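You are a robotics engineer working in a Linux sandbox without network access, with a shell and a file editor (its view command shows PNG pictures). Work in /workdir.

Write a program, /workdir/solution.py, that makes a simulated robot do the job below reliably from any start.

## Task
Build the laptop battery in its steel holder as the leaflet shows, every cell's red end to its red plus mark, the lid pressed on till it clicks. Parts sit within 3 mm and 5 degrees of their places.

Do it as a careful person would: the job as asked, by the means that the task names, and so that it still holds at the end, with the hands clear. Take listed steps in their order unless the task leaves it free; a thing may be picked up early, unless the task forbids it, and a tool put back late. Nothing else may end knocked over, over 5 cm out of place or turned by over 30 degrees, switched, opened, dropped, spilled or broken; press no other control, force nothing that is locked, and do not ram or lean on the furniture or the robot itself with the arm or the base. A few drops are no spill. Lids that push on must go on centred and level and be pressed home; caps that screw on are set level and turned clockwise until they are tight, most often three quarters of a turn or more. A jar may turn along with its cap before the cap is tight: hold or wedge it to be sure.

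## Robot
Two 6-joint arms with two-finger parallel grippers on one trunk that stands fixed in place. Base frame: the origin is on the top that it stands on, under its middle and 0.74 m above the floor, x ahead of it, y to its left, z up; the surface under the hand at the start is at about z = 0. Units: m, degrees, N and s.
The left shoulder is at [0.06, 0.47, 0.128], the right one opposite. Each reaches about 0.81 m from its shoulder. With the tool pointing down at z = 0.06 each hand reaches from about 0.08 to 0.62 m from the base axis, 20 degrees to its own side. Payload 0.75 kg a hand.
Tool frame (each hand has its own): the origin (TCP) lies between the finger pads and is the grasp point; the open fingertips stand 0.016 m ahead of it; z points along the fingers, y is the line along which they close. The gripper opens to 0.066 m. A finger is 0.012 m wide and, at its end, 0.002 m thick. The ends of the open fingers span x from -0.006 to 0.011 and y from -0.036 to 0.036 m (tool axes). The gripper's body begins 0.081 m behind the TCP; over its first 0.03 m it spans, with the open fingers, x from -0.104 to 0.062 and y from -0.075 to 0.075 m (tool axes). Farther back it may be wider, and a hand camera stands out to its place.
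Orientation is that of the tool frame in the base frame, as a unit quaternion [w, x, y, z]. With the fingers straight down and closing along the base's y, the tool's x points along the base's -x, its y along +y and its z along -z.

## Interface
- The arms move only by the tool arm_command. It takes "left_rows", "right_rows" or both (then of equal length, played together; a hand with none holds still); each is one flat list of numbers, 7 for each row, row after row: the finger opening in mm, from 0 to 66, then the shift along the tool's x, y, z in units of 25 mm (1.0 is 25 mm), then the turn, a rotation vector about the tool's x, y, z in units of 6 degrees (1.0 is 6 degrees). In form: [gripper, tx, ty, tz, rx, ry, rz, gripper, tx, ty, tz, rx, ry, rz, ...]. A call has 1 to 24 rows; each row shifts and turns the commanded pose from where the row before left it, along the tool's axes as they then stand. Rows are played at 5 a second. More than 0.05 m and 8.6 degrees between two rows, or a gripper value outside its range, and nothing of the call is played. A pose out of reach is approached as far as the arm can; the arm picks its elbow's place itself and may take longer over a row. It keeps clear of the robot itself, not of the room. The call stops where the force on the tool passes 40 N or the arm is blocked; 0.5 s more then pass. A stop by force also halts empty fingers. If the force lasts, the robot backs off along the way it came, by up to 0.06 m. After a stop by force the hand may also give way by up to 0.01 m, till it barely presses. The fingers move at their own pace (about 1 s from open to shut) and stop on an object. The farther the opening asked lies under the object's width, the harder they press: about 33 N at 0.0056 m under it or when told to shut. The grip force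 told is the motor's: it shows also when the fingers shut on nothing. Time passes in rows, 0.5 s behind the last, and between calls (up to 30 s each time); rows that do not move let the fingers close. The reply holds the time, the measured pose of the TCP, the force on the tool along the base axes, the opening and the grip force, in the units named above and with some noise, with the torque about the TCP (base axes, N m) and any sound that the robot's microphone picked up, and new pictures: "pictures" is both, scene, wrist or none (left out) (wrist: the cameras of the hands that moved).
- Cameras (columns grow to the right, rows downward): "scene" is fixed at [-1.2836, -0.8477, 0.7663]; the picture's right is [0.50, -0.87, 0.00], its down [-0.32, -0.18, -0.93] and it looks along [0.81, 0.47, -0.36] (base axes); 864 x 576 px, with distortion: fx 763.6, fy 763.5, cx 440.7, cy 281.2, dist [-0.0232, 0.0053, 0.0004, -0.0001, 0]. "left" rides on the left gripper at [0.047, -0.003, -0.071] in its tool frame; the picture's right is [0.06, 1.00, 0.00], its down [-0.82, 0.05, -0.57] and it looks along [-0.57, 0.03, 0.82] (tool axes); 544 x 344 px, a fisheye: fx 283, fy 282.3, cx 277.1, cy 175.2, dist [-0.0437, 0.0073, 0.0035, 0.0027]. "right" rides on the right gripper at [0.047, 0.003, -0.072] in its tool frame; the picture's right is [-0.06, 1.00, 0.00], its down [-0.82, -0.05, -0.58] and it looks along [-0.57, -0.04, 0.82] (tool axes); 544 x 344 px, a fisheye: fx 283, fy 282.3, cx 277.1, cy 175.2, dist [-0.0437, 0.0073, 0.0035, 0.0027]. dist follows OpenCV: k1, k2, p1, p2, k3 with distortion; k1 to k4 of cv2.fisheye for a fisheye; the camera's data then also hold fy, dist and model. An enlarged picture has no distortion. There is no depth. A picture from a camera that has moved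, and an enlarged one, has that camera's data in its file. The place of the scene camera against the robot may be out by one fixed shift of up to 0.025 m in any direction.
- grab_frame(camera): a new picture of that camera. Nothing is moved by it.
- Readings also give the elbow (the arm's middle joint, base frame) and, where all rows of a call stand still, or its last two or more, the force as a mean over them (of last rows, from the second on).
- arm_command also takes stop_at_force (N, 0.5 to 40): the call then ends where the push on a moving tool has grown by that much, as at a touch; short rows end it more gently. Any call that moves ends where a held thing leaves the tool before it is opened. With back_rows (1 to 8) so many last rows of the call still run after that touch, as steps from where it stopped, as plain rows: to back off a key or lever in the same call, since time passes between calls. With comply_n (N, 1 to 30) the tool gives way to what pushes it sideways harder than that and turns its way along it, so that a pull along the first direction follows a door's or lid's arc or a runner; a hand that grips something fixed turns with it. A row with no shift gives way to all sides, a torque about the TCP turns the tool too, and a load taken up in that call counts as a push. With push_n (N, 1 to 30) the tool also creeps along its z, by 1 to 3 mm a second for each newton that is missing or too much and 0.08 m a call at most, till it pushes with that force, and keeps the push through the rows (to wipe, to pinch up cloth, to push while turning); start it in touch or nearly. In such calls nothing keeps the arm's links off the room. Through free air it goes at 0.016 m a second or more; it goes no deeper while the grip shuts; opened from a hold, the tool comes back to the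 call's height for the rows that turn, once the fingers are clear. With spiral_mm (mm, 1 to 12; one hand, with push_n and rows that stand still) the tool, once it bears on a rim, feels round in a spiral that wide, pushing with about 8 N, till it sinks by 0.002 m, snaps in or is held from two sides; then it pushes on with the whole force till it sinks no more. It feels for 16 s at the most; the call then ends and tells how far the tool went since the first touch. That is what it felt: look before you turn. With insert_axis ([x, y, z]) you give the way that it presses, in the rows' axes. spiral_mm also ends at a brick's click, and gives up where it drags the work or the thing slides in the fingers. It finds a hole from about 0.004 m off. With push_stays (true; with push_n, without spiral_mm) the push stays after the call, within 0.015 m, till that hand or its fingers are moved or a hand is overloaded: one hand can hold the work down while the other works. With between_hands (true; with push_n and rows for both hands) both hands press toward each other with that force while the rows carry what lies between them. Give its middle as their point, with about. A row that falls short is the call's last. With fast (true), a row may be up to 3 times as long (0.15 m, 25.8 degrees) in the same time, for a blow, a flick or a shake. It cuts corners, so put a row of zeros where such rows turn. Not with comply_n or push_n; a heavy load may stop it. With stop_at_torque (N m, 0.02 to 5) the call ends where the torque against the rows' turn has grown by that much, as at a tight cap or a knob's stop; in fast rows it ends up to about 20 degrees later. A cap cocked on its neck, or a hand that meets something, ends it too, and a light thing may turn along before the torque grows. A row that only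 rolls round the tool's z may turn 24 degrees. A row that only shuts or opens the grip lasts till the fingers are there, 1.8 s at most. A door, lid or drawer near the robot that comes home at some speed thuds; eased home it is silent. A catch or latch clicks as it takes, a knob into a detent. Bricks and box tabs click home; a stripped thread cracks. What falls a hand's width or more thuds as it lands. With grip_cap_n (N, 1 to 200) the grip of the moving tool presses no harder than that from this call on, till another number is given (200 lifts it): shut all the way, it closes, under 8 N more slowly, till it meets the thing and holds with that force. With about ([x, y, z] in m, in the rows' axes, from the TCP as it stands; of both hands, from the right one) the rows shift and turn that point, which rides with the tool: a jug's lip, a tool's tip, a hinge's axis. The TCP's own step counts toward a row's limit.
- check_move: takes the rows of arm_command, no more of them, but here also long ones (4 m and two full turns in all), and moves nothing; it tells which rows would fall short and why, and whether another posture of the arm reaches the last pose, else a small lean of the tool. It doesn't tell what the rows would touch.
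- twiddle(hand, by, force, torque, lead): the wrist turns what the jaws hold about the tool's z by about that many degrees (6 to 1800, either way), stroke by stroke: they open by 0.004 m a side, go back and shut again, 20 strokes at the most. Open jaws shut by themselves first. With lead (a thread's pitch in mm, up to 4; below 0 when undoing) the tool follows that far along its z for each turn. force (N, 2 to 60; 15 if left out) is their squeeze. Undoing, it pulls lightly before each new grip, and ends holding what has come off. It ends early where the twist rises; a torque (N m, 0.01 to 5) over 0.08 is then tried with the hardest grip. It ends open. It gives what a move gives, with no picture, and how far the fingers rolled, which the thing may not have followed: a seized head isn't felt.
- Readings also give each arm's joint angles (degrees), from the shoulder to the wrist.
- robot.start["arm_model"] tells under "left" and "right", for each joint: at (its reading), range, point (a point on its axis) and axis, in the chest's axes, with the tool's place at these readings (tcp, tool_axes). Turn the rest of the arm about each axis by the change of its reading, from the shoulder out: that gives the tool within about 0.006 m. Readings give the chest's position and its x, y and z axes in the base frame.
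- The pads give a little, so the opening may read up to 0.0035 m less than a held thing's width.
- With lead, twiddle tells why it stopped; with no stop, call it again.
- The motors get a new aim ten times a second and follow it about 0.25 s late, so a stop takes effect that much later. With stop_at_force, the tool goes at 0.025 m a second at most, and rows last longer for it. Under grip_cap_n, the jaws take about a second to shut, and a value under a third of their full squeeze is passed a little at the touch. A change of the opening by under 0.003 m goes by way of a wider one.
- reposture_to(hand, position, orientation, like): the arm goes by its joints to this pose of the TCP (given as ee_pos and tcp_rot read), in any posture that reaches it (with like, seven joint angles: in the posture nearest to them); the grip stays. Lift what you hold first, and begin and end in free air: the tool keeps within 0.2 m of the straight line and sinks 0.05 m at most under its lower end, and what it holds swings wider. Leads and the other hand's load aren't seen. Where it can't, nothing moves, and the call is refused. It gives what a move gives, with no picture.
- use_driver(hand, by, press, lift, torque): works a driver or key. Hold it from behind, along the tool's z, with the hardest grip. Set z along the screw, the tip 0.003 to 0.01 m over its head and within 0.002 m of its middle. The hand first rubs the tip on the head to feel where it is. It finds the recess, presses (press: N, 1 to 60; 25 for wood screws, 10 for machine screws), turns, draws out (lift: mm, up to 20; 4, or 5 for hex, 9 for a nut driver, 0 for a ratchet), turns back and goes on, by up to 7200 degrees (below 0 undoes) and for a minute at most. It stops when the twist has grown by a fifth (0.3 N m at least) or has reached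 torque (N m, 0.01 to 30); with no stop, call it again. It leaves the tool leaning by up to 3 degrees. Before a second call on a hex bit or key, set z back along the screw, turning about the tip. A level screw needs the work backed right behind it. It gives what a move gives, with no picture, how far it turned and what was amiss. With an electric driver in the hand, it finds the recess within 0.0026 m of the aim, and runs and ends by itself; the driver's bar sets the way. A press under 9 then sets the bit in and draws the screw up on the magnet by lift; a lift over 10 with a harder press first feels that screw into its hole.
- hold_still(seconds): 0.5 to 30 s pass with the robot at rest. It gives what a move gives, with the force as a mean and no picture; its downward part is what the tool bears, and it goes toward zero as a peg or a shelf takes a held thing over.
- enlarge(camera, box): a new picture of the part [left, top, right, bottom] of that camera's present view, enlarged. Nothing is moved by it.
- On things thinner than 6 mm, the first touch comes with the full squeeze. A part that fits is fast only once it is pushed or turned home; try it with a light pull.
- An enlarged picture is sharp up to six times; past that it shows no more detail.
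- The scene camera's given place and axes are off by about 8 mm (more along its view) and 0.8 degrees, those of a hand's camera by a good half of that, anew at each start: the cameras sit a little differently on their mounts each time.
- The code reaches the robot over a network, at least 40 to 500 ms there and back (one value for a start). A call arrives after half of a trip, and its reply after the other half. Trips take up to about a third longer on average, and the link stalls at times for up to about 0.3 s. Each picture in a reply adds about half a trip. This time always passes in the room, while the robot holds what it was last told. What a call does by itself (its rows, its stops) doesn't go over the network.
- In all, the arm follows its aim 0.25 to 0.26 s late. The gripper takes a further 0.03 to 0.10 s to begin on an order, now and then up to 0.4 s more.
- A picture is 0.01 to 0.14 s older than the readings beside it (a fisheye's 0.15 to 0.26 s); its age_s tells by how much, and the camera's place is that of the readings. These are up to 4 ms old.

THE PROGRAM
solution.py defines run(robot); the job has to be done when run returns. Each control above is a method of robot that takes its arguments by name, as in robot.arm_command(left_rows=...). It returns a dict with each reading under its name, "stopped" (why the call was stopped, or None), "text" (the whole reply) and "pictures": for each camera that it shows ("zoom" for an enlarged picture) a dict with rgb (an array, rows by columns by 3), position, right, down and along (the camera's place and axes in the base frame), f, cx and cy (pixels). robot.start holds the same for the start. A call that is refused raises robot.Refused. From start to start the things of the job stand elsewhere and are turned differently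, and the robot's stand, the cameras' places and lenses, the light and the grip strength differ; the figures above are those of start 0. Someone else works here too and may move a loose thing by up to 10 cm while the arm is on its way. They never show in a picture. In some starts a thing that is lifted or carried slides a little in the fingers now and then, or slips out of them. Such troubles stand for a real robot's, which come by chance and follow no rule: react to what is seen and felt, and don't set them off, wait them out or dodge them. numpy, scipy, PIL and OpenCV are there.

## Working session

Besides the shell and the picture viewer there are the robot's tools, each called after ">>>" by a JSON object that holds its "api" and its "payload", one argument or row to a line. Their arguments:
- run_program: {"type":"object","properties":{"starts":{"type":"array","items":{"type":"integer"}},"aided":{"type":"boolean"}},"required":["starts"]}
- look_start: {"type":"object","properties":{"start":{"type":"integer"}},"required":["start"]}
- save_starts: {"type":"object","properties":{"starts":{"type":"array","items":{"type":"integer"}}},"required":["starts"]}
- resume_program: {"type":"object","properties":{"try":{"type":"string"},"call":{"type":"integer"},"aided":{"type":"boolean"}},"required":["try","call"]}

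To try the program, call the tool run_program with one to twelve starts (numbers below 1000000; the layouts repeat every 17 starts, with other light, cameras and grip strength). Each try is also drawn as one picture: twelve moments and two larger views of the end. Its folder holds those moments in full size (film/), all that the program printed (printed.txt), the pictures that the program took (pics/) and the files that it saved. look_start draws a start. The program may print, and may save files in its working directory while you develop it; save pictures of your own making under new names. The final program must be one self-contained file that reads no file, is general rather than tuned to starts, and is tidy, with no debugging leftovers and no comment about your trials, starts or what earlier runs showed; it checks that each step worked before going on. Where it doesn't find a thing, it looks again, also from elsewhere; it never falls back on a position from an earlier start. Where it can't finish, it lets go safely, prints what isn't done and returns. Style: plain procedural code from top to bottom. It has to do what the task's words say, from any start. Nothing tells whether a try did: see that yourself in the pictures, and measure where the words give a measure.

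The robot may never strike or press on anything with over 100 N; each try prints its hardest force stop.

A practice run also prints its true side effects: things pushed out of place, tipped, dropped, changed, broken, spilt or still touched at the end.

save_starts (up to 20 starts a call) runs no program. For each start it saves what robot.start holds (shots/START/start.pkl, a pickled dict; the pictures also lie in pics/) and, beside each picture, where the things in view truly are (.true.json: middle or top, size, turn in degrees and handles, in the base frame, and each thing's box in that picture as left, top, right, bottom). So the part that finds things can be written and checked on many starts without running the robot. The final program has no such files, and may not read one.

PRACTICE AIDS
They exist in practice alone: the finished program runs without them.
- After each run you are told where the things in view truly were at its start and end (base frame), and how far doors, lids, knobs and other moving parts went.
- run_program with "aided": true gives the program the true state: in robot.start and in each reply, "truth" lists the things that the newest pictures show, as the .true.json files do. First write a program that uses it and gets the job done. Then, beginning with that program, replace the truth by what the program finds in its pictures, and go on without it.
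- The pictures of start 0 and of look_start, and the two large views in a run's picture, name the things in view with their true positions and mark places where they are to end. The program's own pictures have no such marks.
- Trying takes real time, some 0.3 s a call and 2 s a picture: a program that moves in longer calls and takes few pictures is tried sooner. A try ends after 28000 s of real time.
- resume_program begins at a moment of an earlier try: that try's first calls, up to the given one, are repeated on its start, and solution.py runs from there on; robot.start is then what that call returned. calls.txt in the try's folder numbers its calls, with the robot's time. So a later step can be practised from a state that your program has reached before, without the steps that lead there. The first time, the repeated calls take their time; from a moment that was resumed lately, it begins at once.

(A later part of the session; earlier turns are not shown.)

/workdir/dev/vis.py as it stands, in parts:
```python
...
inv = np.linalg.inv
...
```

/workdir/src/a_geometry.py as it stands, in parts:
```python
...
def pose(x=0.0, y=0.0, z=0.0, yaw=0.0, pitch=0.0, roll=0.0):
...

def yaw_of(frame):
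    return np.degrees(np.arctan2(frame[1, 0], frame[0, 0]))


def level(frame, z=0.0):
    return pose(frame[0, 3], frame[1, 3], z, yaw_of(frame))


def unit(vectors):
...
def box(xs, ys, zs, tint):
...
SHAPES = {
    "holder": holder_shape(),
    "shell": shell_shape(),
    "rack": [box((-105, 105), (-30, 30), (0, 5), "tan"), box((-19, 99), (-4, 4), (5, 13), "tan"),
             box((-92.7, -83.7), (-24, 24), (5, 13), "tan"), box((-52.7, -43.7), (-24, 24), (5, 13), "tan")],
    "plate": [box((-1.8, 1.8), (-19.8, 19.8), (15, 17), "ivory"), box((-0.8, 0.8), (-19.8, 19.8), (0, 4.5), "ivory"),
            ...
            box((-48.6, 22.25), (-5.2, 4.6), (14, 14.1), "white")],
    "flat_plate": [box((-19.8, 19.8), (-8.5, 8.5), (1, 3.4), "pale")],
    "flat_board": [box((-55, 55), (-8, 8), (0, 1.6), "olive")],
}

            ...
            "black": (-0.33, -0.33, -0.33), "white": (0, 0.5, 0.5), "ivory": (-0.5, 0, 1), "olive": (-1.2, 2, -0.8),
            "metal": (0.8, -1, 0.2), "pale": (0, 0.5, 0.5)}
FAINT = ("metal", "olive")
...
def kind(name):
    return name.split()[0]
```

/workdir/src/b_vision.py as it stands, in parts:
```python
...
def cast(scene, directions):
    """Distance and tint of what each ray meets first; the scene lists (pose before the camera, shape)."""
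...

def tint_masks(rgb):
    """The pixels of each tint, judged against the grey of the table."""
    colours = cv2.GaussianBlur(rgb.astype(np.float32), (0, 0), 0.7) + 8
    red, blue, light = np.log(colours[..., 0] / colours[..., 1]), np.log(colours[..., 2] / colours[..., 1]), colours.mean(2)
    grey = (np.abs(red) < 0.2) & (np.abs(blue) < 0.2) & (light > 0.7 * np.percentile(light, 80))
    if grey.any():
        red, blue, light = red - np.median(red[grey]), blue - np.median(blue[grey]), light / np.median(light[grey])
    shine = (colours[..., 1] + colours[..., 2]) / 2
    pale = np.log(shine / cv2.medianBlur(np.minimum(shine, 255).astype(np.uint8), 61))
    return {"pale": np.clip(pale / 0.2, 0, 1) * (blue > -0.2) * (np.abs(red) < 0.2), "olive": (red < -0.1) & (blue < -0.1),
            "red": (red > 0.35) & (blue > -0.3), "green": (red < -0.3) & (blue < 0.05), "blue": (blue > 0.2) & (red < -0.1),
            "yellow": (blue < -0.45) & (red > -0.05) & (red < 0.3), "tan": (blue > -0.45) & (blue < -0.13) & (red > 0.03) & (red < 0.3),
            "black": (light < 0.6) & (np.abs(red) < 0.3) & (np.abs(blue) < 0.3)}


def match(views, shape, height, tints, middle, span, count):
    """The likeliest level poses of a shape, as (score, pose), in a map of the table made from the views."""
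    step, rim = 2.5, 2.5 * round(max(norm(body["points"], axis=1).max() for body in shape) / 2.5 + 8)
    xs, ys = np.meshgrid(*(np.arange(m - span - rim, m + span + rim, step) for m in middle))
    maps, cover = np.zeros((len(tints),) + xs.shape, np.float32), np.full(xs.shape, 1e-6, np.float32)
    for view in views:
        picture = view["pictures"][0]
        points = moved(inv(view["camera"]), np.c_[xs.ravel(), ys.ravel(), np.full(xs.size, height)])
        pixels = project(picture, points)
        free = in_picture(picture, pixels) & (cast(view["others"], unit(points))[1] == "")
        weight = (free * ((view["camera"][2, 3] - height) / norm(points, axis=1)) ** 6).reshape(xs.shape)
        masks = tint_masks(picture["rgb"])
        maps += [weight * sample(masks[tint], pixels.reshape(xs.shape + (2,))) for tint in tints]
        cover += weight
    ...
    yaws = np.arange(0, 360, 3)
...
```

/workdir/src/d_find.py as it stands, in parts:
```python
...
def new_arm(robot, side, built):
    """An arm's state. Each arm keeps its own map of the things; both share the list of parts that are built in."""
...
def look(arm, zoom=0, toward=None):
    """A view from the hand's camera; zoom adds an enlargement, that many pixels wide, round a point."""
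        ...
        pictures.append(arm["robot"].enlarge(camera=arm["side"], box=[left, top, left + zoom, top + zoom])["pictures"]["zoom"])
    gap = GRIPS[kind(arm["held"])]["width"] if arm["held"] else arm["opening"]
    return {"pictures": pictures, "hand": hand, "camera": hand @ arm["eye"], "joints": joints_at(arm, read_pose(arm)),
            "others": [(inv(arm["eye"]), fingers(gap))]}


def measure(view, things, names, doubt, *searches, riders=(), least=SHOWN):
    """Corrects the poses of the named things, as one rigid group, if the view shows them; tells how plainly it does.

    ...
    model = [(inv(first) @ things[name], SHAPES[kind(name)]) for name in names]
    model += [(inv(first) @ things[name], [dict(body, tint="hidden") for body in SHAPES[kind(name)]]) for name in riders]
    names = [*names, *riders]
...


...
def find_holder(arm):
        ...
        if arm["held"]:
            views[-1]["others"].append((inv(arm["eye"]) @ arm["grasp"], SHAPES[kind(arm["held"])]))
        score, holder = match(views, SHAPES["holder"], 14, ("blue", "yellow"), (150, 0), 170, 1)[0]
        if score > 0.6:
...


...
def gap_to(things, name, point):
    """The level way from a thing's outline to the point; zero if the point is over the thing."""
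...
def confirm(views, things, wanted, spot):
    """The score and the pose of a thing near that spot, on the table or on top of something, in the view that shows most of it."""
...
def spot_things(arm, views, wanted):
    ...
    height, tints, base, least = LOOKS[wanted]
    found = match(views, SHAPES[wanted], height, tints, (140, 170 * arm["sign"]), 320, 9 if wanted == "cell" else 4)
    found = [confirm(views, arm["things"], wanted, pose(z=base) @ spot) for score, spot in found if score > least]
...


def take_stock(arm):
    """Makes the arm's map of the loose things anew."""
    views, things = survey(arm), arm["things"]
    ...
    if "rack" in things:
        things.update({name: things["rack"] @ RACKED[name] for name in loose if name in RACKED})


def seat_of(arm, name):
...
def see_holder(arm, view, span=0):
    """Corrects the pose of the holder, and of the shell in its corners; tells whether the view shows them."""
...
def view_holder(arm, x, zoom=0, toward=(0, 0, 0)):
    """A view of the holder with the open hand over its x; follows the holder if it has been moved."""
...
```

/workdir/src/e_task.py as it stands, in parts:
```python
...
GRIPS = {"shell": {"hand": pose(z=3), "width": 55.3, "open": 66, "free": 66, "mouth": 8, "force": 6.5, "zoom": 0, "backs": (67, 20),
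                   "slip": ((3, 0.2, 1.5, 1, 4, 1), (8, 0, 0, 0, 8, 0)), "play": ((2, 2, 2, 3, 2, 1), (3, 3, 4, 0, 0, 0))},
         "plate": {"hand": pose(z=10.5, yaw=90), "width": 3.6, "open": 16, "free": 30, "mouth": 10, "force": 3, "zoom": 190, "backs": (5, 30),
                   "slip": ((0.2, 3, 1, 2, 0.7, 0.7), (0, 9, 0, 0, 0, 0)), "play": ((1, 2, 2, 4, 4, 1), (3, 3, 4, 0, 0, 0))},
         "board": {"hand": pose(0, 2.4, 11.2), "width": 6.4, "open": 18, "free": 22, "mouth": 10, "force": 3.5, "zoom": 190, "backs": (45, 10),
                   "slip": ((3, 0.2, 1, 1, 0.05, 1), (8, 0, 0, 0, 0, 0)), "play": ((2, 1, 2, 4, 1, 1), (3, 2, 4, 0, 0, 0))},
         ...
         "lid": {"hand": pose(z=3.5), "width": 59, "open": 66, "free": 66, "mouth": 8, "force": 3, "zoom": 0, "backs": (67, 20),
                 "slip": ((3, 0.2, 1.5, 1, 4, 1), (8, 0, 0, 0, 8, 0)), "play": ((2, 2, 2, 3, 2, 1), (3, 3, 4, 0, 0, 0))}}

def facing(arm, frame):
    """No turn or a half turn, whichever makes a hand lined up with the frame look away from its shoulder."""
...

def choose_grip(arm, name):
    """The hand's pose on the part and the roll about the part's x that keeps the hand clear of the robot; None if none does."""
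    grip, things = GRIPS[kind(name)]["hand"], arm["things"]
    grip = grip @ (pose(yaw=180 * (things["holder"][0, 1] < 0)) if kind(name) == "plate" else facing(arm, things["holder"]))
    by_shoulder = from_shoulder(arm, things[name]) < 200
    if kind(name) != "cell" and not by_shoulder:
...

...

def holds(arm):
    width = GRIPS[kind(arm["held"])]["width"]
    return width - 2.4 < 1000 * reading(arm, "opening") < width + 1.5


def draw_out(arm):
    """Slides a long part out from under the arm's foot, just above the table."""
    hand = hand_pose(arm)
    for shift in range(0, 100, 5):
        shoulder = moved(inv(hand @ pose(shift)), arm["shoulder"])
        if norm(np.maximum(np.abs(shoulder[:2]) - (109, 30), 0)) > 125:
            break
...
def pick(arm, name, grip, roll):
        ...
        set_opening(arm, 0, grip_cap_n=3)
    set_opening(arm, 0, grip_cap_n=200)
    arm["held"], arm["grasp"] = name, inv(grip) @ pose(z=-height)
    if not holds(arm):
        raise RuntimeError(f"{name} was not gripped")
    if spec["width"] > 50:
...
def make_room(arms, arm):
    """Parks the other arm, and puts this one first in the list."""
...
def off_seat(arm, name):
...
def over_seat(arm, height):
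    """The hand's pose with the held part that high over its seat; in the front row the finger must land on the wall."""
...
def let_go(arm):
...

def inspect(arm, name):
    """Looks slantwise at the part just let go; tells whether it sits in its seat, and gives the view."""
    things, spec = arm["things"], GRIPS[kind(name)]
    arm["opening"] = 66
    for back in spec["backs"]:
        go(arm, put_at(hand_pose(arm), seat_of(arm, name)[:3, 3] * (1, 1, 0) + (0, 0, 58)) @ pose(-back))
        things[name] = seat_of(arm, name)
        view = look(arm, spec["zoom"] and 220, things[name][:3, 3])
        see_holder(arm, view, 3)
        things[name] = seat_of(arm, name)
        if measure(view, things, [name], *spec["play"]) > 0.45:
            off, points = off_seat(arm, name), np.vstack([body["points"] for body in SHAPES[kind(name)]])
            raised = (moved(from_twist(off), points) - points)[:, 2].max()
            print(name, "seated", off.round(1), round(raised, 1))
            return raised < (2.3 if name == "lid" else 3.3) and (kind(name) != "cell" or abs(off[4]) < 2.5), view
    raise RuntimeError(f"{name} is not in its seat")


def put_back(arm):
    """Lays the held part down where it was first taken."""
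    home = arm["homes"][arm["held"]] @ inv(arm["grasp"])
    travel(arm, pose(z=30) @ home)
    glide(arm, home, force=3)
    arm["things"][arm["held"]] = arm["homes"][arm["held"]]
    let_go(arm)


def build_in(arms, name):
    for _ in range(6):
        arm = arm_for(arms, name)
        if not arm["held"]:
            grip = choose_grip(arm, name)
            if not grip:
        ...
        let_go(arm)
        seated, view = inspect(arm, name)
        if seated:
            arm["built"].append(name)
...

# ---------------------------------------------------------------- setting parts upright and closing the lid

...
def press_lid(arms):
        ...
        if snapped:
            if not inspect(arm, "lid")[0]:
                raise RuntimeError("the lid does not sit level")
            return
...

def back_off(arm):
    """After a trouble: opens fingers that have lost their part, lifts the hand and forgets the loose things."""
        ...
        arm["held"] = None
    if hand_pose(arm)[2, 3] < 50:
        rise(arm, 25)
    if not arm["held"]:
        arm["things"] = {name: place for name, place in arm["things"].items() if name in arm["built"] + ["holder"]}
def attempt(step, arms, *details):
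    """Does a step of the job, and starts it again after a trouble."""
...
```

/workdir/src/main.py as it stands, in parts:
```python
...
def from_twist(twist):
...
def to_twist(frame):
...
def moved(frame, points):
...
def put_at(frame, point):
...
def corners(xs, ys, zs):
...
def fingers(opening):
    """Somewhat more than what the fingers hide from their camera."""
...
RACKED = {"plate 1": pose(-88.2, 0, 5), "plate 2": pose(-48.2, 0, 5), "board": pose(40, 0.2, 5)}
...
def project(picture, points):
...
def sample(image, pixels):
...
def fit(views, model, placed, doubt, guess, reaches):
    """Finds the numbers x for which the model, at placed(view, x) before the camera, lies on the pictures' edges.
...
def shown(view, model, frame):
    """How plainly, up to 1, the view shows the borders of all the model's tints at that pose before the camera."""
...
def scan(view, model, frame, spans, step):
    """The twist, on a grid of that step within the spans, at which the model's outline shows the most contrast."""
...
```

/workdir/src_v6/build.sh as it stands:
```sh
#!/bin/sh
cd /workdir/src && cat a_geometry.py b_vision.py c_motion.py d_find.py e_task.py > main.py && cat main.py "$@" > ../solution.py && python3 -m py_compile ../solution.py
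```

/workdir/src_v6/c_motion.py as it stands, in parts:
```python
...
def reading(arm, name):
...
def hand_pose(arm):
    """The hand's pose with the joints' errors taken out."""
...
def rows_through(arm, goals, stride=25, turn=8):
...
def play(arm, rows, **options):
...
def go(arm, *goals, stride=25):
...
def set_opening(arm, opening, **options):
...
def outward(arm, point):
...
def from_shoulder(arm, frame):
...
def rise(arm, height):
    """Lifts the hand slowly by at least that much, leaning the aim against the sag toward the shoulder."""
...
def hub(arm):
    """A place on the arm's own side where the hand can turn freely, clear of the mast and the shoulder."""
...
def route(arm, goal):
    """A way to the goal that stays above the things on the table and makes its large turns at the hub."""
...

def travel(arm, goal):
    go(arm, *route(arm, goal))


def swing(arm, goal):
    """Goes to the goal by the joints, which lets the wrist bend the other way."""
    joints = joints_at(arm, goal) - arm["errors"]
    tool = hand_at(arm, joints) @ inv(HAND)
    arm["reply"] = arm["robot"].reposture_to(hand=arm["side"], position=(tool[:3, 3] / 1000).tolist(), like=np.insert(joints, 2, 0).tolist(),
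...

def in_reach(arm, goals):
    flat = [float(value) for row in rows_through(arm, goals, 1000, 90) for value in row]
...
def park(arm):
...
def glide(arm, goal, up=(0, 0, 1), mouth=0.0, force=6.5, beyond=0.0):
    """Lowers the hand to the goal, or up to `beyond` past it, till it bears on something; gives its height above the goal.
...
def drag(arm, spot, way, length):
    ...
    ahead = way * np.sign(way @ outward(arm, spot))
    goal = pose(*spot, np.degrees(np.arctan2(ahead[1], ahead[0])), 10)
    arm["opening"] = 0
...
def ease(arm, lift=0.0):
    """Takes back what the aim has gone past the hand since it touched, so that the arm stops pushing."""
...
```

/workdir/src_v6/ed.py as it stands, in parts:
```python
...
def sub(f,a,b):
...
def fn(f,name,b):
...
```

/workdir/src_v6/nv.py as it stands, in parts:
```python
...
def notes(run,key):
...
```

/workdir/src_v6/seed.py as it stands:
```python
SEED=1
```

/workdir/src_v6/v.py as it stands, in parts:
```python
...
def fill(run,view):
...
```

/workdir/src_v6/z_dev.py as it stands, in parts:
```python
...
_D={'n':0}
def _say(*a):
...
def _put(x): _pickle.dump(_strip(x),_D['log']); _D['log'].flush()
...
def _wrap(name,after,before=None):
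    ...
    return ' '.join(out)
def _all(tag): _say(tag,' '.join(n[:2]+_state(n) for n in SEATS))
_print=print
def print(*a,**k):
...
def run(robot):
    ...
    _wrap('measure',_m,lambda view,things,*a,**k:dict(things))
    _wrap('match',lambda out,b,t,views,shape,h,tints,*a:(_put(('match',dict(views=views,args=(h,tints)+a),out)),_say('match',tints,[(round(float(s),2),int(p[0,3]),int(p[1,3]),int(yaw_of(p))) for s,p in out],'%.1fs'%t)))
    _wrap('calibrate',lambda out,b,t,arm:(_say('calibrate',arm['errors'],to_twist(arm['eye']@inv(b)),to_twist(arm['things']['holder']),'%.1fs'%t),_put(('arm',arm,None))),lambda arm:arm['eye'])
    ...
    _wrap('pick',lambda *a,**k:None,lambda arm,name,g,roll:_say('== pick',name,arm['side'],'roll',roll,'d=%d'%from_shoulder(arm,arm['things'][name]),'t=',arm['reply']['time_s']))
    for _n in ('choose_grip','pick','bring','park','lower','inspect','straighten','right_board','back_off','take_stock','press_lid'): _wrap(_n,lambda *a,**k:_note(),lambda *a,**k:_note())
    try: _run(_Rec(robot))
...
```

View /workdir/pics/m1.png

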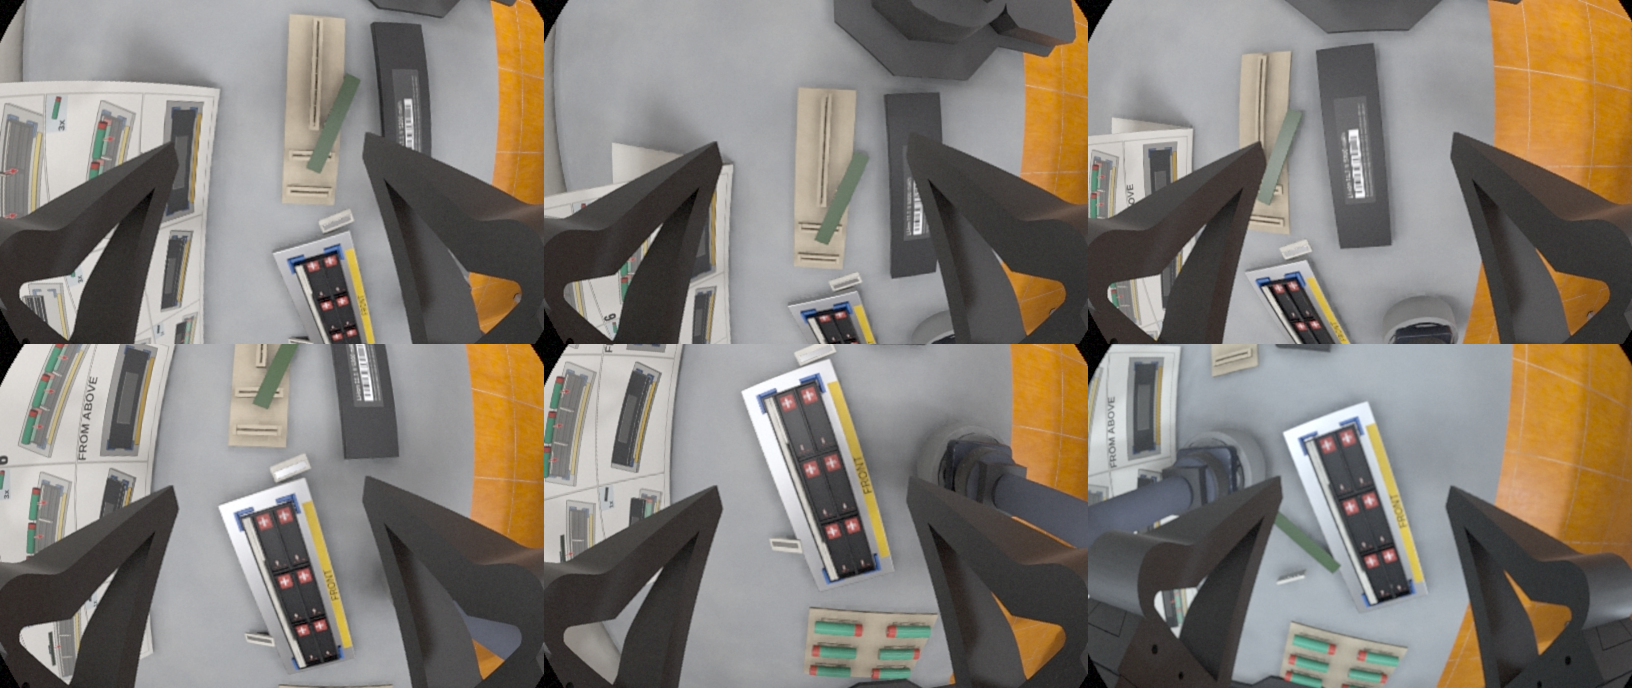

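```bash
cd /workdir/src; cat > q.py <<'E'
from ed import *
sub('a_geometry.py','''    "flat_plate": [box((-19.8, 19.8), (-8.5, 8.5), (1, 3.4), "pale")],
    "flat_board": [box((-55, 55), (-8, 8), (0, 1.6), "olive")],
''','''    "fallen_plate": [box((-19.8, 19.8), (-8.5, 8.5), (-1.5, 1.5), "pale")],
    "fallen_board": [box((-55, 55), (-8, 8), (-0.8, 0.8), "olive"), box((-13.1, 13.1), (2.2, 8.4), (0.8, 5.6), "blue")],
''')
sub('b_vision.py','''    pale = np.log(shine / cv2.medianBlur(np.minimum(shine, 255).astype(np.uint8), 61))
    return {"pale": np.clip(pale / 0.2, 0, 1) * (blue > -0.2) * (np.abs(red) < 0.2), "olive": (red < -0.1) & (blue < -0.1),
''','''    pale = np.clip(np.log(shine / cv2.medianBlur(np.minimum(shine, 255).astype(np.uint8), 61)) / 0.2, 0, 1) * (blue > -0.2) * (red < 0.2)
    return {"pale": cv2.morphologyEx(pale, cv2.MORPH_CLOSE, np.ones((9, 9))), "olive": (red < -0.1) & (blue < -0.1) & (blue < red / 2),
''')
sub('b_vision.py','''(cast(view["others"], unit(points))[1] == "")
        weight''','''~np.isin(cast(view["others"], unit(points))[1], ("hidden", "steel", "white", "blue"))
        weight''')
sub('d_find.py','''arm["grasp"], SHAPES[kind(arm["held"])]))''','''arm["grasp"], hidden(arm["held"])))''')
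sub('d_find.py','''[dict(body, tint="hidden") for body in SHAPES[kind(name)]])''','''hidden(name))''')
sub('a_geometry.py','''    return name.split()[0]
''','''    return name.split()[0]


def hidden(name):
    """The thing's shape as something that only blocks the view."""
    return [dict(body, tint="hidden") for body in SHAPES[kind(name)]]
''')
E
python3 q.py; ./build.sh z_dev.py; cat > fs.py <<'E'
from nv import *
def cases(runs):
    for run in runs:
        for k in notes(run,'survey'):
            yield run,k,[fill(run,v) for v in k['views']]
if __name__=='__main__':
  for run,k,views in cases(['35:%d'%s for s in range(17,27)]):
    w=kind(k['survey']); arm=k['arm']; th=arm['things']
    if w!='board': continue
    masked=[dict(v,others=v['others']+[(inv(v['camera'])@th[n],SHAPES[n]) for n in ('holder','shell','lid') if n in th]) for v in views]
    for w,tint in (('plate','pale'),('board','olive'),('board','blue')):
        T=[x for x in k['truth'] if w in x['name'] and (x['tilt']>12 or w=='board' or x['centre'][2]<.012)]
        if not T: continue
        F=match(masked,SHAPES['fallen_'+w],12,(tint,),(140,170*arm['sign']),300,16 if w=='plate' else 5)
        out=[]
        for s,p in F:
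            if not -60<p[0,3]<275: continue
            c,q=confirm(views,arm['things'],'fallen_'+w,pose(z=3)@p)
            d=min(norm(1000*np.array(x['centre'][:2])-p[:2,3]) for x in T)
            out.append(('*' if d<22 else '')+'%.2f/%.2f'%(s,c)+('(%d,%d)'%tuple(q[:2,3])))
        print(run,tint,[x['tilt'] for x in T],' '.join(out[:6 if w=='plate' else 3]))
E
time python3 -W ignore fs.py
```

```text
35:17 pale [86, 90] *0.89/1.00(155,-123) 0.81/0.59(-63,-50) 0.80/0.57(95,-360) 0.75/0.46(53,-359) *0.74/0.58(199,87) 0.73/0.34(-17,-450)
35:17 olive [90] *0.68/0.21(160,-240) 0.25/0.03(195,-172) 0.22/0.03(170,-177)
35:17 blue [90] 0.32/0.70(150,119) 0.23/0.51(101,111) 0.22/0.52(197,-70)
35:18 pale [180] 0.73/0.39(164,271) 0.70/0.65(172,-88) 0.69/0.38(29,-7) 0.65/0.44(30,1) 0.57/0.66(-24,-15) 0.55/0.28(164,21)
35:18 olive [8] *0.03/0.54(156,-53) 0.02/0.17(181,4) 0.02/0.21(161,16)
35:18 blue [8] 0.22/0.81(229,46) 0.19/0.67(170,61) 0.06/0.15(170,73)
35:19 olive [90] 
35:19 blue [90] 0.62/0.62(149,-97) 0.51/0.71(131,118) 0.44/0.67(99,-95)
35:20 pale [90, 85] *0.81/0.83(144,-33) 0.78/0.64(-66,-47) 0.77/0.42(-32,-396) 0.77/0.30(97,-397) 0.75/0.39(55,-343) 0.74/0.37(96,-315)
35:20 olive [10] 
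35:20 blue [10] 0.37/0.38(186,-79) 0.36/0.59(148,118) 0.27/0.56(89,106)
35:21 olive [60] *0.12/0.19(164,32) 0.06/0.03(174,58) 0.05/-0.00(191,-35)
35:21 blue [60] 0.46/0.64(183,-71) 0.28/0.71(134,123) 0.22/0.68(142,-87)
35:22 olive [30] *0.17/0.94(184,26) 0.12/0.14(272,90)
35:22 blue [30] 0.53/0.62(157,-70) *0.49/0.94(194,26) 0.46/0.69(120,-71)
35:23 olive [87] *0.55/0.99(170,-103) 0.22/0.04(192,-32) 0.21/0.03(152,-177)
35:23 blue [87] *1.01/0.99(170,-103) 0.49/0.46(150,-72) 0.44/0.61(109,-73)
35:24 pale [90, 58] 0.86/0.43(-44,-400) 0.77/0.59(-59,-49) 0.77/0.37(139,-384) 0.75/0.50(-63,23) 0.73/0.50(74,-347) *0.68/0.94(210,-185)
35:24 olive [90] *0.45/1.00(236,-293) 0.22/0.14(240,-367) 0.19/0.15(262,-360)
35:24 blue [90] *0.98/1.00(236,-293) 0.29/0.38(207,-77) 0.28/0.60(140,125)
35:25 olive [113] *0.34/-0.00(179,-66) 0.22/-0.00(176,5) *0.18/0.04(159,-66)
35:25 blue [113] 0.43/0.68(161,-101) 0.33/0.75(121,-79) 0.32/0.59(135,123)
35:26 pale [0, 90] 0.85/0.24(-37,460) *0.78/1.00(47,247) 0.77/0.41(121,366) 0.73/0.37(61,346) 0.64/0.06(42,-42) 0.64/0.32(70,337)
35:26 olive [92] *0.86/0.03(92,-82) 0.28/0.12(152,-123) 0.26/0.15(40,-27)
35:26 blue [92] 0.32/0.64(91,36) 0.12/0.47(104,10) 0.10/0.71(139,45)
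real	0m26.765s
user	0m26.255s
sys	0m0.184s
```

```bash
cd /workdir/src; cat > q.py <<'E'
from ed import *
sub('a_geometry.py','(-8, 8), (-0.8, 0.8), "olive")','(-8, 8), (-0.8, 0.8), "moss")')
sub('a_geometry.py','"pale": (0, 0.5, 0.5)}','"pale": (0, 0.5, 0.5), "moss": (-1.2, 2, -0.8)}')
sub('a_geometry.py','''def level(frame''','''def bearing(way):
    return np.degrees(np.arctan2(way[1], way[0]))


def level(frame''')
sub('a_geometry.py','''def yaw_of(frame):
    return np.degrees(np.arctan2(frame[1, 0], frame[0, 0]))


''','')
sub('a_geometry.py','z, yaw_of(frame))','z, bearing(frame[:, 0]))')
sub('z_dev.py','yaw_of(p)','bearing(p[:,0])')
sub('c_motion.py','np.degrees(np.arctan2(ahead[1], ahead[0]))','bearing(ahead)')
fn('b_vision.py','tint_masks','''
def tint_masks(rgb):
    """The pixels of each tint, judged against the grey of the table."""
    colours = cv2.GaussianBlur(rgb.astype(np.float32), (0, 0), 0.7) + 8
    red, blue, light = np.log(colours[..., 0] / colours[..., 1]), np.log(colours[..., 2] / colours[..., 1]), colours.mean(2)
    grey = (np.abs(red) < 0.2) & (np.abs(blue) < 0.2) & (light > 0.7 * np.percentile(light, 80))
    if grey.any():
        red, blue, light = red - np.median(red[grey]), blue - np.median(blue[grey]), light / np.median(light[grey])
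    pale = cv2.morphologyEx(np.log(np.maximum(light, 0.75)) + np.minimum(blue, 0), cv2.MORPH_CLOSE, np.ones((7, 7)))
    pale = cv2.morphologyEx(pale, cv2.MORPH_TOPHAT, np.ones((31, 31)))
    return {"red": (red > 0.35) & (blue > -0.3), "green": (red < -0.3) & (blue < 0.05), "blue": (blue > 0.2) & (red < -0.1),
            "yellow": (blue < -0.45) & (red > -0.05) & (red < 0.3), "tan": (blue > -0.45) & (blue < -0.13) & (red > 0.03) & (red < 0.3),
            "black": (light < 0.6) & (np.abs(red) < 0.3) & (np.abs(blue) < 0.3), "pale": np.minimum(pale / 0.2, 1) * (light > 1.02),
            "moss": (red < -0.1) & (blue < -0.1) & (blue < red / 2)}
''')
sub('b_vision.py','middle, span, count):','middle, spans, count):')
sub('b_vision.py','for m in middle))','for m, span in zip(middle, spans)))')
sub('d_find.py','(150, 0), 170, 1)','(150, 0), (170, 170), 1)')
sub('d_find.py','arm["sign"]), 320, 9','arm["sign"]), (320, 320), 9')
E
python3 q.py; ./build.sh z_dev.py; cat > fs.py <<'E'
from nv import *
def cases(runs):
    for run in runs:
        for k in notes(run,'survey'):
            yield run,k,[fill(run,v) for v in k['views']]
if __name__=='__main__':
  for run,k,views in cases(['35:%d'%s for s in range(17,27)]):
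    w=kind(k['survey']); arm=k['arm']; th=arm['things']
    if w!='board': continue
    masked=[dict(v,others=v['others']+[(inv(v['camera'])@th[n],SHAPES[n]) for n in ('holder','shell','lid') if n in th]) for v in views]
    for w,tint in (('plate','pale'),('board','moss')):
        T=[x for x in k['truth'] if w in x['name'] and (x['tilt']>12 or w=='board' or x['centre'][2]<.012)]
        F=match(masked if w=='plate' else views,SHAPES['fallen_'+w],10,(tint,),(110,120*arm['sign']),(170,260),8 if w=='plate' else 2)
        out=[]
        for s,p in F:
            c,q=confirm(views,arm['things'],'fallen_'+w,pose(z=3)@p) if w=='plate' else (0,p)
            d=min([99]+[norm(1000*np.array(x['centre'][:2])-p[:2,3]) for x in T])
            if d<22 or c>.6 or w=='board': out.append(('*' if d<22 else '')+'%.2f/%.2f'%(s,c)+('(%d,%d)'%tuple(q[:2,3])))
        print(run,tint,[x['tilt'] for x in T],' '.join(out),'last %.2f'%s)
E
time python3 -W ignore fs.py
```

```text
35:17 pale [86, 90] *0.75/1.00(155,-123) *0.42/0.61(200,88) *0.32/0.40(172,-127) *0.29/0.49(163,-106) last 0.28
35:17 moss [90] *0.68/0.00(160,-240) 0.25/0.00(195,-172) last 0.25
35:18 pale [180] 0.30/0.65(172,-89) last 0.17
35:18 moss [8] *0.01/0.00(157,-52) 0.01/0.00(135,-62) last 0.01
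35:19 pale [] 0.77/0.70(275,-149) 0.74/0.73(278,-195) 0.72/0.63(260,80) 0.57/0.62(281,-239) last 0.53
35:19 moss [90] *0.83/0.00(180,15) 0.30/0.00(190,90) last 0.30
35:20 pale [90, 85] *0.83/0.99(202,-180) 0.70/0.65(274,91) *0.59/0.70(144,-33) *0.36/0.34(192,-202) *0.35/0.34(205,-192) *0.34/0.50(139,-25) *0.34/0.54(209,-167) last 0.34
35:20 moss [10] 0.14/0.00(277,45) 0.12/0.00(265,60) last 0.12
35:21 pale []  last 0.13
35:21 moss [60] *0.79/0.00(172,35) 0.27/0.00(192,-37) last 0.27
35:22 pale []  last 0.23
35:22 moss [30] *0.20/0.00(187,25) 0.12/0.00(277,90) last 0.12
35:23 pale [] 0.26/0.64(176,-390) last 0.23
35:23 moss [87] *0.59/0.00(172,-105) 0.24/0.00(192,-32) last 0.24
35:24 pale [90, 58] *0.86/0.94(211,-185) *0.39/0.48(198,-195) 0.34/0.62(3,105) *0.34/0.67(222,-170) last 0.29
35:24 moss [90] *0.46/0.00(237,-295) 0.21/0.00(242,-370) last 0.21
35:25 pale [] 0.24/0.60(146,60) 0.22/0.65(143,-12) last 0.17
35:25 moss [113] *0.85/0.00(182,-67) 0.32/0.00(180,7) last 0.32
35:26 pale [0, 90] *0.87/1.00(47,247) *0.42/0.43(46,264) *0.38/0.49(33,241) last 0.29
35:26 moss [92] *0.88/0.00(92,-85) 0.32/0.00(145,-140) last 0.32
real	0m10.965s
user	0m10.779s
sys	0m0.156s
```

```bash
cd /workdir/src; cat > q.py <<'E'
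from ed import *
s=open('e_task.py').read()
i=s.index('# ---------------------------------------------------------------- setting parts upright')
open('e_task.py','w').write(s[:i]); open('g_job.py','w').write(s[i:])
sub('build.sh','e_task.py','e_task.py f_fallen.py g_job.py')
sub('d_find.py','''    gap = GRIPS[kind(arm["held"])]["width"] if arm["held"] else arm["opening"]
''','')
sub('d_find.py','fingers(gap))]}','fingers(arm["width"] if arm["held"] else arm["opening"]))]}')
sub('d_find.py','''map of the loose things anew."""''','''map of the loose things anew, and gives the views."""''')
sub('d_find.py','''for name in loose if name in RACKED})
''','''for name in loose if name in RACKED})
    return views
''')
fn('e_task.py','holds','''
def holds(arm):
    return max(arm["width"] - 2.4, 0.25) < 1000 * reading(arm, "opening") < arm["width"] + 1.5


def shut_on(arm, name, grasp):
    """Shuts the fingers on the part, which has that pose in the hand's frame; tells whether they hold it."""
    set_opening(arm, 0, grip_cap_n=200)
    arm.update(held=name, grasp=grasp, width=GRIPS[kind(name)]["width"])
    return holds(arm)
''')
sub('e_task.py','''    set_opening(arm, 0, grip_cap_n=200)
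    arm["held"], arm["grasp"] = name, inv(grip) @ pose(z=-height)
    if not holds(arm):
''','''    if not shut_on(arm, name, inv(grip) @ pose(z=-height)):
''')
sub('e_task.py','''def choose_grip(arm, name):''','''def usual_grip(arm, name):
    """The hand's pose on the part, turned so that it suits the arm at the holder."""
    holder = arm["things"]["holder"]
    return GRIPS[kind(name)]["hand"] @ (pose(yaw=180 * (holder[0, 1] < 0)) if kind(name) == "plate" else facing(arm, holder))


def choose_grip(arm, name):''')
sub('e_task.py','''    grip, things = GRIPS[kind(name)]["hand"], arm["things"]
    grip = grip @ (pose(yaw=180 * (things["holder"][0, 1] < 0)) if kind(name) == "plate" else facing(arm, things["holder"]))
''','''    grip, things = usual_grip(arm, name), arm["things"]
''')
sub('e_task.py','''"play": ((2, 2, 2, 3, 2, 1), (3, 3, 4, 0, 0, 0))}}''','''"play": ((2, 2, 2, 3, 2, 1), (3, 3, 4, 0, 0, 0))},
         "fallen_plate": {"width": 17, "free": 48}, "fallen_board": {"width": 16, "free": 32}}''')
fn('e_task.py','inspect','''
def inspect(arm, name):
    """Looks slantwise at the part's seat; if the part is there, notes how it lies and gives the view."""
    things, spec = arm["things"], GRIPS[kind(name)]
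    arm["opening"] = 66
    for back in spec["backs"]:
        things[name] = seat_of(arm, name)
        go(arm, level(things[name] @ usual_grip(arm, name), 58) @ pose(-back))
        view = look(arm, spec["zoom"] and 220, things[name][:3, 3])
        see_holder(arm, view, 3)
        things[name] = seat_of(arm, name)
        if measure(view, things, [name], *spec["play"]) > 0.45:
            return view
    del things[name]
    return None


def is_seated(arm, name):
    if name not in arm["things"]:
        raise RuntimeError(f"{name} is not in its seat")
    off, points = off_seat(arm, name), np.vstack([body["points"] for body in SHAPES[kind(name)]])
    raised = (moved(from_twist(off), points) - points)[:, 2].max()
    print(name, "seated", off.round(1), round(raised, 1))
    return raised < (2.3 if name == "lid" else 3.3) and (kind(name) != "cell" or abs(off[4]) < 2.5)
''')
import re
s=open('e_task.py').read(); m=re.search(r'^def build_in\(.*',s,re.S|re.M); b=m[0]; open('e_task.py','w').write(s[:m.start()])
b=b.replace('''        seated, view = inspect(arm, name)
        if seated:''','''        view = inspect(arm, name)
        if is_seated(arm, name):''').replace('''def build_in(arms, name):
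''','''def build_in(arms, name):
    """Fetches the part and sets it into its seat; gives the view that shows it there."""
    if name in RACKED and any(name in arm["homes"] for arm in arms) and not any(arm["held"] == name for arm in arms):
        retrieve(arms, name)
''')
sub('g_job.py','def back_off(arm):',b+'def back_off(arm):')
sub('g_job.py','''            if not inspect(arm, "lid")[0]:''','''            inspect(arm, "lid")
            if not is_seated(arm, "lid"):''')
sub('g_job.py','''    if hand_pose(arm)[2, 3] < 50:
        rise(arm, 25)
''','''    if hand_pose(arm)[2, 3] < 50:
        rise(arm, 25)
''')
sub('c_motion.py','''def travel(arm, goal):
    go(arm, *route(arm, goal))


''','')
sub('c_motion.py','''def in_reach(''','''def travel(arm, goal):
    if hand_pose(arm)[2, 2] < 0.5:
        go(arm, hand_pose(arm) @ pose(z=40), stride=10)
        swing(arm, pose(z=80) @ hub(arm))
    go(arm, *route(arm, goal))


def in_reach(''')
open('f_fallen.py','w').write('''# ---------------------------------------------------------------- getting back a plate or the board that has fallen

# A fallen part's origin is at its middle, its x along it and its y toward its top edge. For each kind: its tint and
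# least score in a map; the rolls at which it may lie; its own frame in the fallen one; and the grips on it, each as the
# hand's x, the hand's yaw and the opening.
FALLEN = {"fallen_plate": {"tint": "pale", "least": 0.3, "rolls": (0, 45, -45), "own": pose(y=-8.5, roll=-90) @ pose(yaw=-90),
                           "grips": ((17, 0, 27), (-17, 0, 27), (0, 90, 48), (0, 0, 27))},
          "fallen_board": {"tint": "moss", "least": 0.02, "rolls": (0, 50, 90, 135, 180, 230, 310), "own": pose(y=-8, roll=-90) @ pose(yaw=180),
                           "grips": ((26, 0, 27), (-26, 0, 27), (47, 0, 27), (-47, 0, 27))}}


def ground(things, points):
    """The height of the table, or of the known things on it, at each point."""
    scene = [(pose(z=-1e5) @ place, SHAPES[kind(name)]) for name, place in things.items()]
    ways = unit(np.c_[points[:, :2], np.full(len(points), -1e5)])
    return np.maximum(1e5 + cast(scene, ways)[0] * ways[:, 2], 0)


def handy(arm, frame):
    """The frame or its half turn, whichever keeps the broad side of the hand from the mast and the shoulder."""
    return frame @ pose(yaw=180 * (frame[0, 0] < 2 * frame[1, 0] * arm["sign"]))


def examine(arm, name, spot):
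    """Looks closely for the fallen part, from both its sides; gives how plainly it shows, its pose and the views."""
    arm["opening"], views, tries = 66, [], []
    for side in (-22, 22):
        travel(arm, handy(arm, level(spot, 70)) @ pose(15, side))
        views.append(look(arm, 150 * (name == "fallen_plate"), spot[:3, 3]))
    for z, yaw, roll in corners((6, 20), (0, 180) if name == "fallen_board" else (0,), FALLEN[name]["rolls"]):
        model, start = [(pose(yaw=yaw, roll=roll), SHAPES[name])], level(spot, z)
        guess = scan(views[0], model, inv(views[0]["camera"]) @ start, (14, 12, 0, 0, 0, 6), 1.5)
        found = start @ from_twist(fit(views, model, lambda view, x: inv(view["camera"]) @ start @ from_twist(x), (12, 12, 6, 15, 10, 8),
                                       guess, (6, 4, 3, 2)))
        tries.append((np.mean([shown(view, model, inv(view["camera"]) @ found) for view in views]), found @ model[0][0]))
    return *max(tries, key=lambda found: found[0]), views


def is_reversed(views, plate):
    """Whether the plate's steel strip, which lies nearer to its top edge, is on the other side than the pose has it."""
    points, unlike = moved(plate, corners(range(-13, 14), (-3.5, 0, 3.5), (1.8 * np.sign(plate[2, 2]),))), np.zeros(3)
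    for view in views:
        picture = view["pictures"][-1]
        colours = np.log(sample(picture["rgb"], project(picture, moved(inv(view["camera"]), points)).reshape(-1, 3, 2)) + 8)
        change = gaussian_filter1d(colours - colours[:, 1:2], 2, axis=0)
        unlike += np.hypot(change.mean(2) / 3, change[..., 2] - change[..., 0]).mean(0)
    print("strip", unlike)
    return unlike[0] < unlike[2]


def find_fallen(arms, name):
    """The pose of the fallen part for the first arm of the list, which is the one that found it; None if neither does."""
    for arm in list(arms):
        make_room(arms, arm)
        view_holder(arm, 0)
        views = take_stock(arm)
        # The bright parts of these things would pass for a plate.
        bright = [other for other in ("holder", "shell", "lid") if other in arm["things"] and name == "fallen_plate"]
        for view in views:
            view["others"] += [(inv(view["camera"]) @ arm["things"][other], SHAPES[other]) for other in bright]
        for score, spot in match(views, SHAPES[name], 10, (FALLEN[name]["tint"],), (102, 130 * arm["sign"]), (153, 250), 3):
            if score > FALLEN[name]["least"] and norm(spot[:2, 3]) > 85 and from_shoulder(arm, spot) > 150:
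                score, spot, close = examine(arm, name, spot)
                print(name, score, to_twist(level(spot, spot[2, 3])).round(), spot[2, :3])
                if score > 0.6:
                    return spot @ pose(yaw=180 * (name == "fallen_plate" and is_reversed(close, spot)))
    return None


def grab(arm, name, spot, others, misses):
    """Lifts the fallen part with the grip that the other things hinder least, or a worse one after misses, if it can."""
    grips = []
    for x, yaw, opening in FALLEN[name]["grips"]:
        hand = handy(arm, put_at(level(spot), moved(spot, (x, 0, 0))) @ pose(yaw=yaw))
        under = ground(others, moved(hand, corners((-5, 0, 5), np.outer((-1, 1), opening / 2 + np.array([-3, 0, 3])).ravel(), (0,))))
        grips.append((max(under.max() - hand[2, 3], 0) // 1.5, hand, opening))
    _, hand, arm["opening"] = sorted(grips, key=lambda grip: grip[0])[misses % len(grips)]
    travel(arm, pose(z=30) @ hand)
    glide(arm, hand, force=2.5, beyond=4.5)
    ease(arm)
    grasp = inv(hand_pose(arm)) @ spot
    if not shut_on(arm, name, put_at(grasp, grasp[:3, 3] * (1, 0, 1))):
        arm["width"] = 1000 * reading(arm, "opening") + 0.9
        if arm["width"] < 12 and not (abs(spot[2, 1]) > 0.5 and 1.2 < arm["width"] < 4.5):
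            let_go(arm)
            return
    rise(arm, 20)


def lay_flat(arm, others):
    """Lays the held part down on the clearest place of the table, tilted so that it falls on a face."""
    spots = [np.array(spot) for spot in corners(range(5, 230, 10), np.arange(0, 230, 20) * arm["sign"], (0,)) if norm(spot) > 150]
    spot = max(spots, key=lambda spot: min(norm(gap_to(others, name, spot + (0, y, 0))) for name in others for y in (-45, 0, 45)))
    along, normal = arm["grasp"][:3, 0], arm["grasp"][:3, 2] * np.sign(arm["grasp"][2, 2])
    roll = np.clip(np.degrees(np.arcsin(np.cross(normal, (0, 0, 1)) @ along)), -30, 30)
    hand = pose(yaw=-90 * arm["sign"]) @ from_twist(np.r_[0, 0, 0, roll * along])
    arm["homes"][arm["held"]] = put_at(hand @ arm["grasp"], spot + (0, 0, 6 + abs(roll) / 3))
    put_back(arm)


def hand_over(arms, name):
    """Holds the fallen part out on edge, for the other hand to take from above; the board's top edge is told by its width."""
    giver, taker = arms
    spot = np.array([np.clip(giver["things"]["holder"][0, 3] + 20, 160, 190), 45 * giver["sign"], 120])
    for _ in range(2):
        make_room(arms, taker)
        view_holder(taker, 0)
        make_room(arms, giver)
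        travel(giver, pose(z=80) @ hub(giver))
        swing(giver, pose(*spot, bearing(outward(giver, spot)), -90) @ pose(yaw=-90 * np.sign(giver["grasp"][1, 1])))
        view, seen = look(giver), {other: giver["things"][other] for other in ("holder", "shell")}
        measure(view, seen, list(seen), (6, 6, 6, 2, 2, 2), (12, 12, 12, 0, 0, 0))
        if not holds(giver):
            raise RuntimeError(f"{name} has slipped out of the fingers")
        held = taker["things"]["holder"] @ inv(seen["holder"]) @ view["hand"] @ giver["grasp"]
        part, given_at = held @ FALLEN[giver["held"]]["own"], inv(giver["grasp"])[0, 3]
        part = part @ pose(yaw=180 * (kind(name) == "plate" and part[:3, 0] @ seen["holder"][:3, 0] < 0))
        aside = -np.sign(given_at) * max(22 - abs(given_at), 0) * held[:3, 0]
        grip = pose(*aside @ part[:3, :3] * (1, 1, 0)) @ usual_grip(taker, name)
        goal = level(part @ grip, (part @ grip)[2, 3])
        arms.reverse()
        taker["opening"] = 24
        travel(taker, pose(z=50) @ goal)
        height = glide(taker, goal, force=3)
        ease(taker)
        if shut_on(taker, name, inv(grip) @ pose(z=-height)):
            set_opening(giver, 30)
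            giver["held"], taker["things"][name] = None, part
            park(giver)
            return
        let_go(taker)
        giver["grasp"] = giver["grasp"] @ pose(yaw=180 * (name == "board"))
    raise RuntimeError(f"{name} was not passed on")


def retrieve(arms, name):
    """Finds a plate or the board that has slipped out of the fingers; one that does not stand is brought upright into a hand."""
    fallen, misses = "fallen_" + kind(name), 0
    for _ in range(7):
        for arm in [arm for arm in arms if arm["held"]]:
            make_room(arms, arm)
            lay_flat(arm, arm["others"])
        spot = find_fallen(arms, fallen)
        arm = arms[0]
        for other in arms:
            other["things"] = {key: place for key, place in other["things"].items() if key not in (name, fallen)}
        if spot is None:
            travel(arm, seat_of(arm, name) @ pose(z=48) @ usual_grip(arm, name))
            inspect(arm, name)
            return
        if name == "board" and spot[2, 1] > 0.75:
            arm["things"][name] = put_at(level(spot @ FALLEN[fallen]["own"]), moved(spot, (0, 5, 2.4))) @ pose(0, -2.4, -13)
            return
        arm["others"] = arm["things"]
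        grab(arm, fallen, spot, arm["things"], misses)
        misses = 0 if arm["held"] else misses + 1
        if arm["held"] and arm["width"] == GRIPS[fallen]["width"] and abs(spot[2, 2]) > 0.95 and abs(arm["grasp"][0, 3]) > 12:
            hand_over(arms, name)
            return
    raise RuntimeError(f"{name} has fallen and could not be taken up")


''')
sub('e_task.py','''    arm["things"][arm["held"]] = arm["homes"][arm["held"]]
''','''    arm["things"].pop(arm["held"], None)
''')
sub('z_dev.py',"'take_stock','press_lid')","'take_stock','press_lid','retrieve','hand_over','grab','lay_flat')")
sub('z_dev.py',"    for _n in (","""    _wrap('examine',lambda out,b,t,arm,name,spot:(_put(('note',dict(examine=name,spot=spot,out=out,truth=_D.get('truth'),arm=arm,n=_D['n']),None)),_say('TRUE',_near(name,out[1]),'%.0fs'%t)))
    _wrap('hand_over',lambda *a:None,lambda *a:_say('PRINT hand_over'))
    _wrap('lay_flat',lambda *a:None,lambda *a:_say('PRINT lay_flat'))
    for _n in (""")
sub('z_dev.py',"def _all(tag)","def _near(name,p): return [((1000*np.array(x['centre'])).round().tolist(),x['yaw'],x['tilt']) for x in _D.get('truth',[]) if name[-5:] in x['name'] and norm(1000*np.array(x['centre'])-p[:3,3])<40]\ndef _all(tag)")
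E
python3 q.py; cat > e13.py <<'E'
def _drop(arm,name,rng):
    u=rng.random()
    if u<.25: goals=route(arm,over_seat(arm,48))+[pose(*rng.uniform(-15,15,2))@over_seat(arm,rng.uniform(30,48))]
    else: goals=route(arm,over_seat(arm,48))
    rows=rows_through(arm,goals); k=len(rows) if u<.25 else rng.integers(1,len(rows)) if u<.8 else len(rows)-rng.integers(1,7)
    play(arm,rows[:k])
    if name!='board': go(arm,pose(z=10)@hand_pose(arm)@pose(yaw=rng.normal()*20,roll=rng.choice([-25,25])))
    _say('PRINT induced drop',name,k,len(rows),hand_pose(arm)[:3,3]); set_opening(arm,24); arm['held']=None
    raise RuntimeError('induced')
def _run(robot):
    global bring
    built=[]; arms=[new_arm(robot,s,built) for s in ('left','right')]; rng=np.random.default_rng(SEED+int(1e7*robot.start['left_ee_pos'][0])); todo={'plate 1','plate 2','board'}; old=bring
    def bring(arm):
        if arm['held'] in todo: todo.remove(arm['held']); _drop(arm,arm['held'],rng)
        old(arm)
    for arm in arms: go(arm, pose(220, 330 * arm["sign"], 210), pose(220, 330 * arm["sign"], 200, -90 * arm["sign"]))
    for arm in list(arms): attempt(get_ready,arms,arm)
    for name in ('shell','plate 1','plate 2','board'):
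        for k in range(4):
            try: build_in(arms,name); break
            except (RuntimeError,robot.Refused) as e: print('trouble',e); back_off(arms[0])
        else: return
    view_holder(arms[0],0); print('lid has clicked')
E
echo "SEED=0" > seed.py; ./build.sh z_dev.py seed.py e13.py
```

```text
(no output)
```

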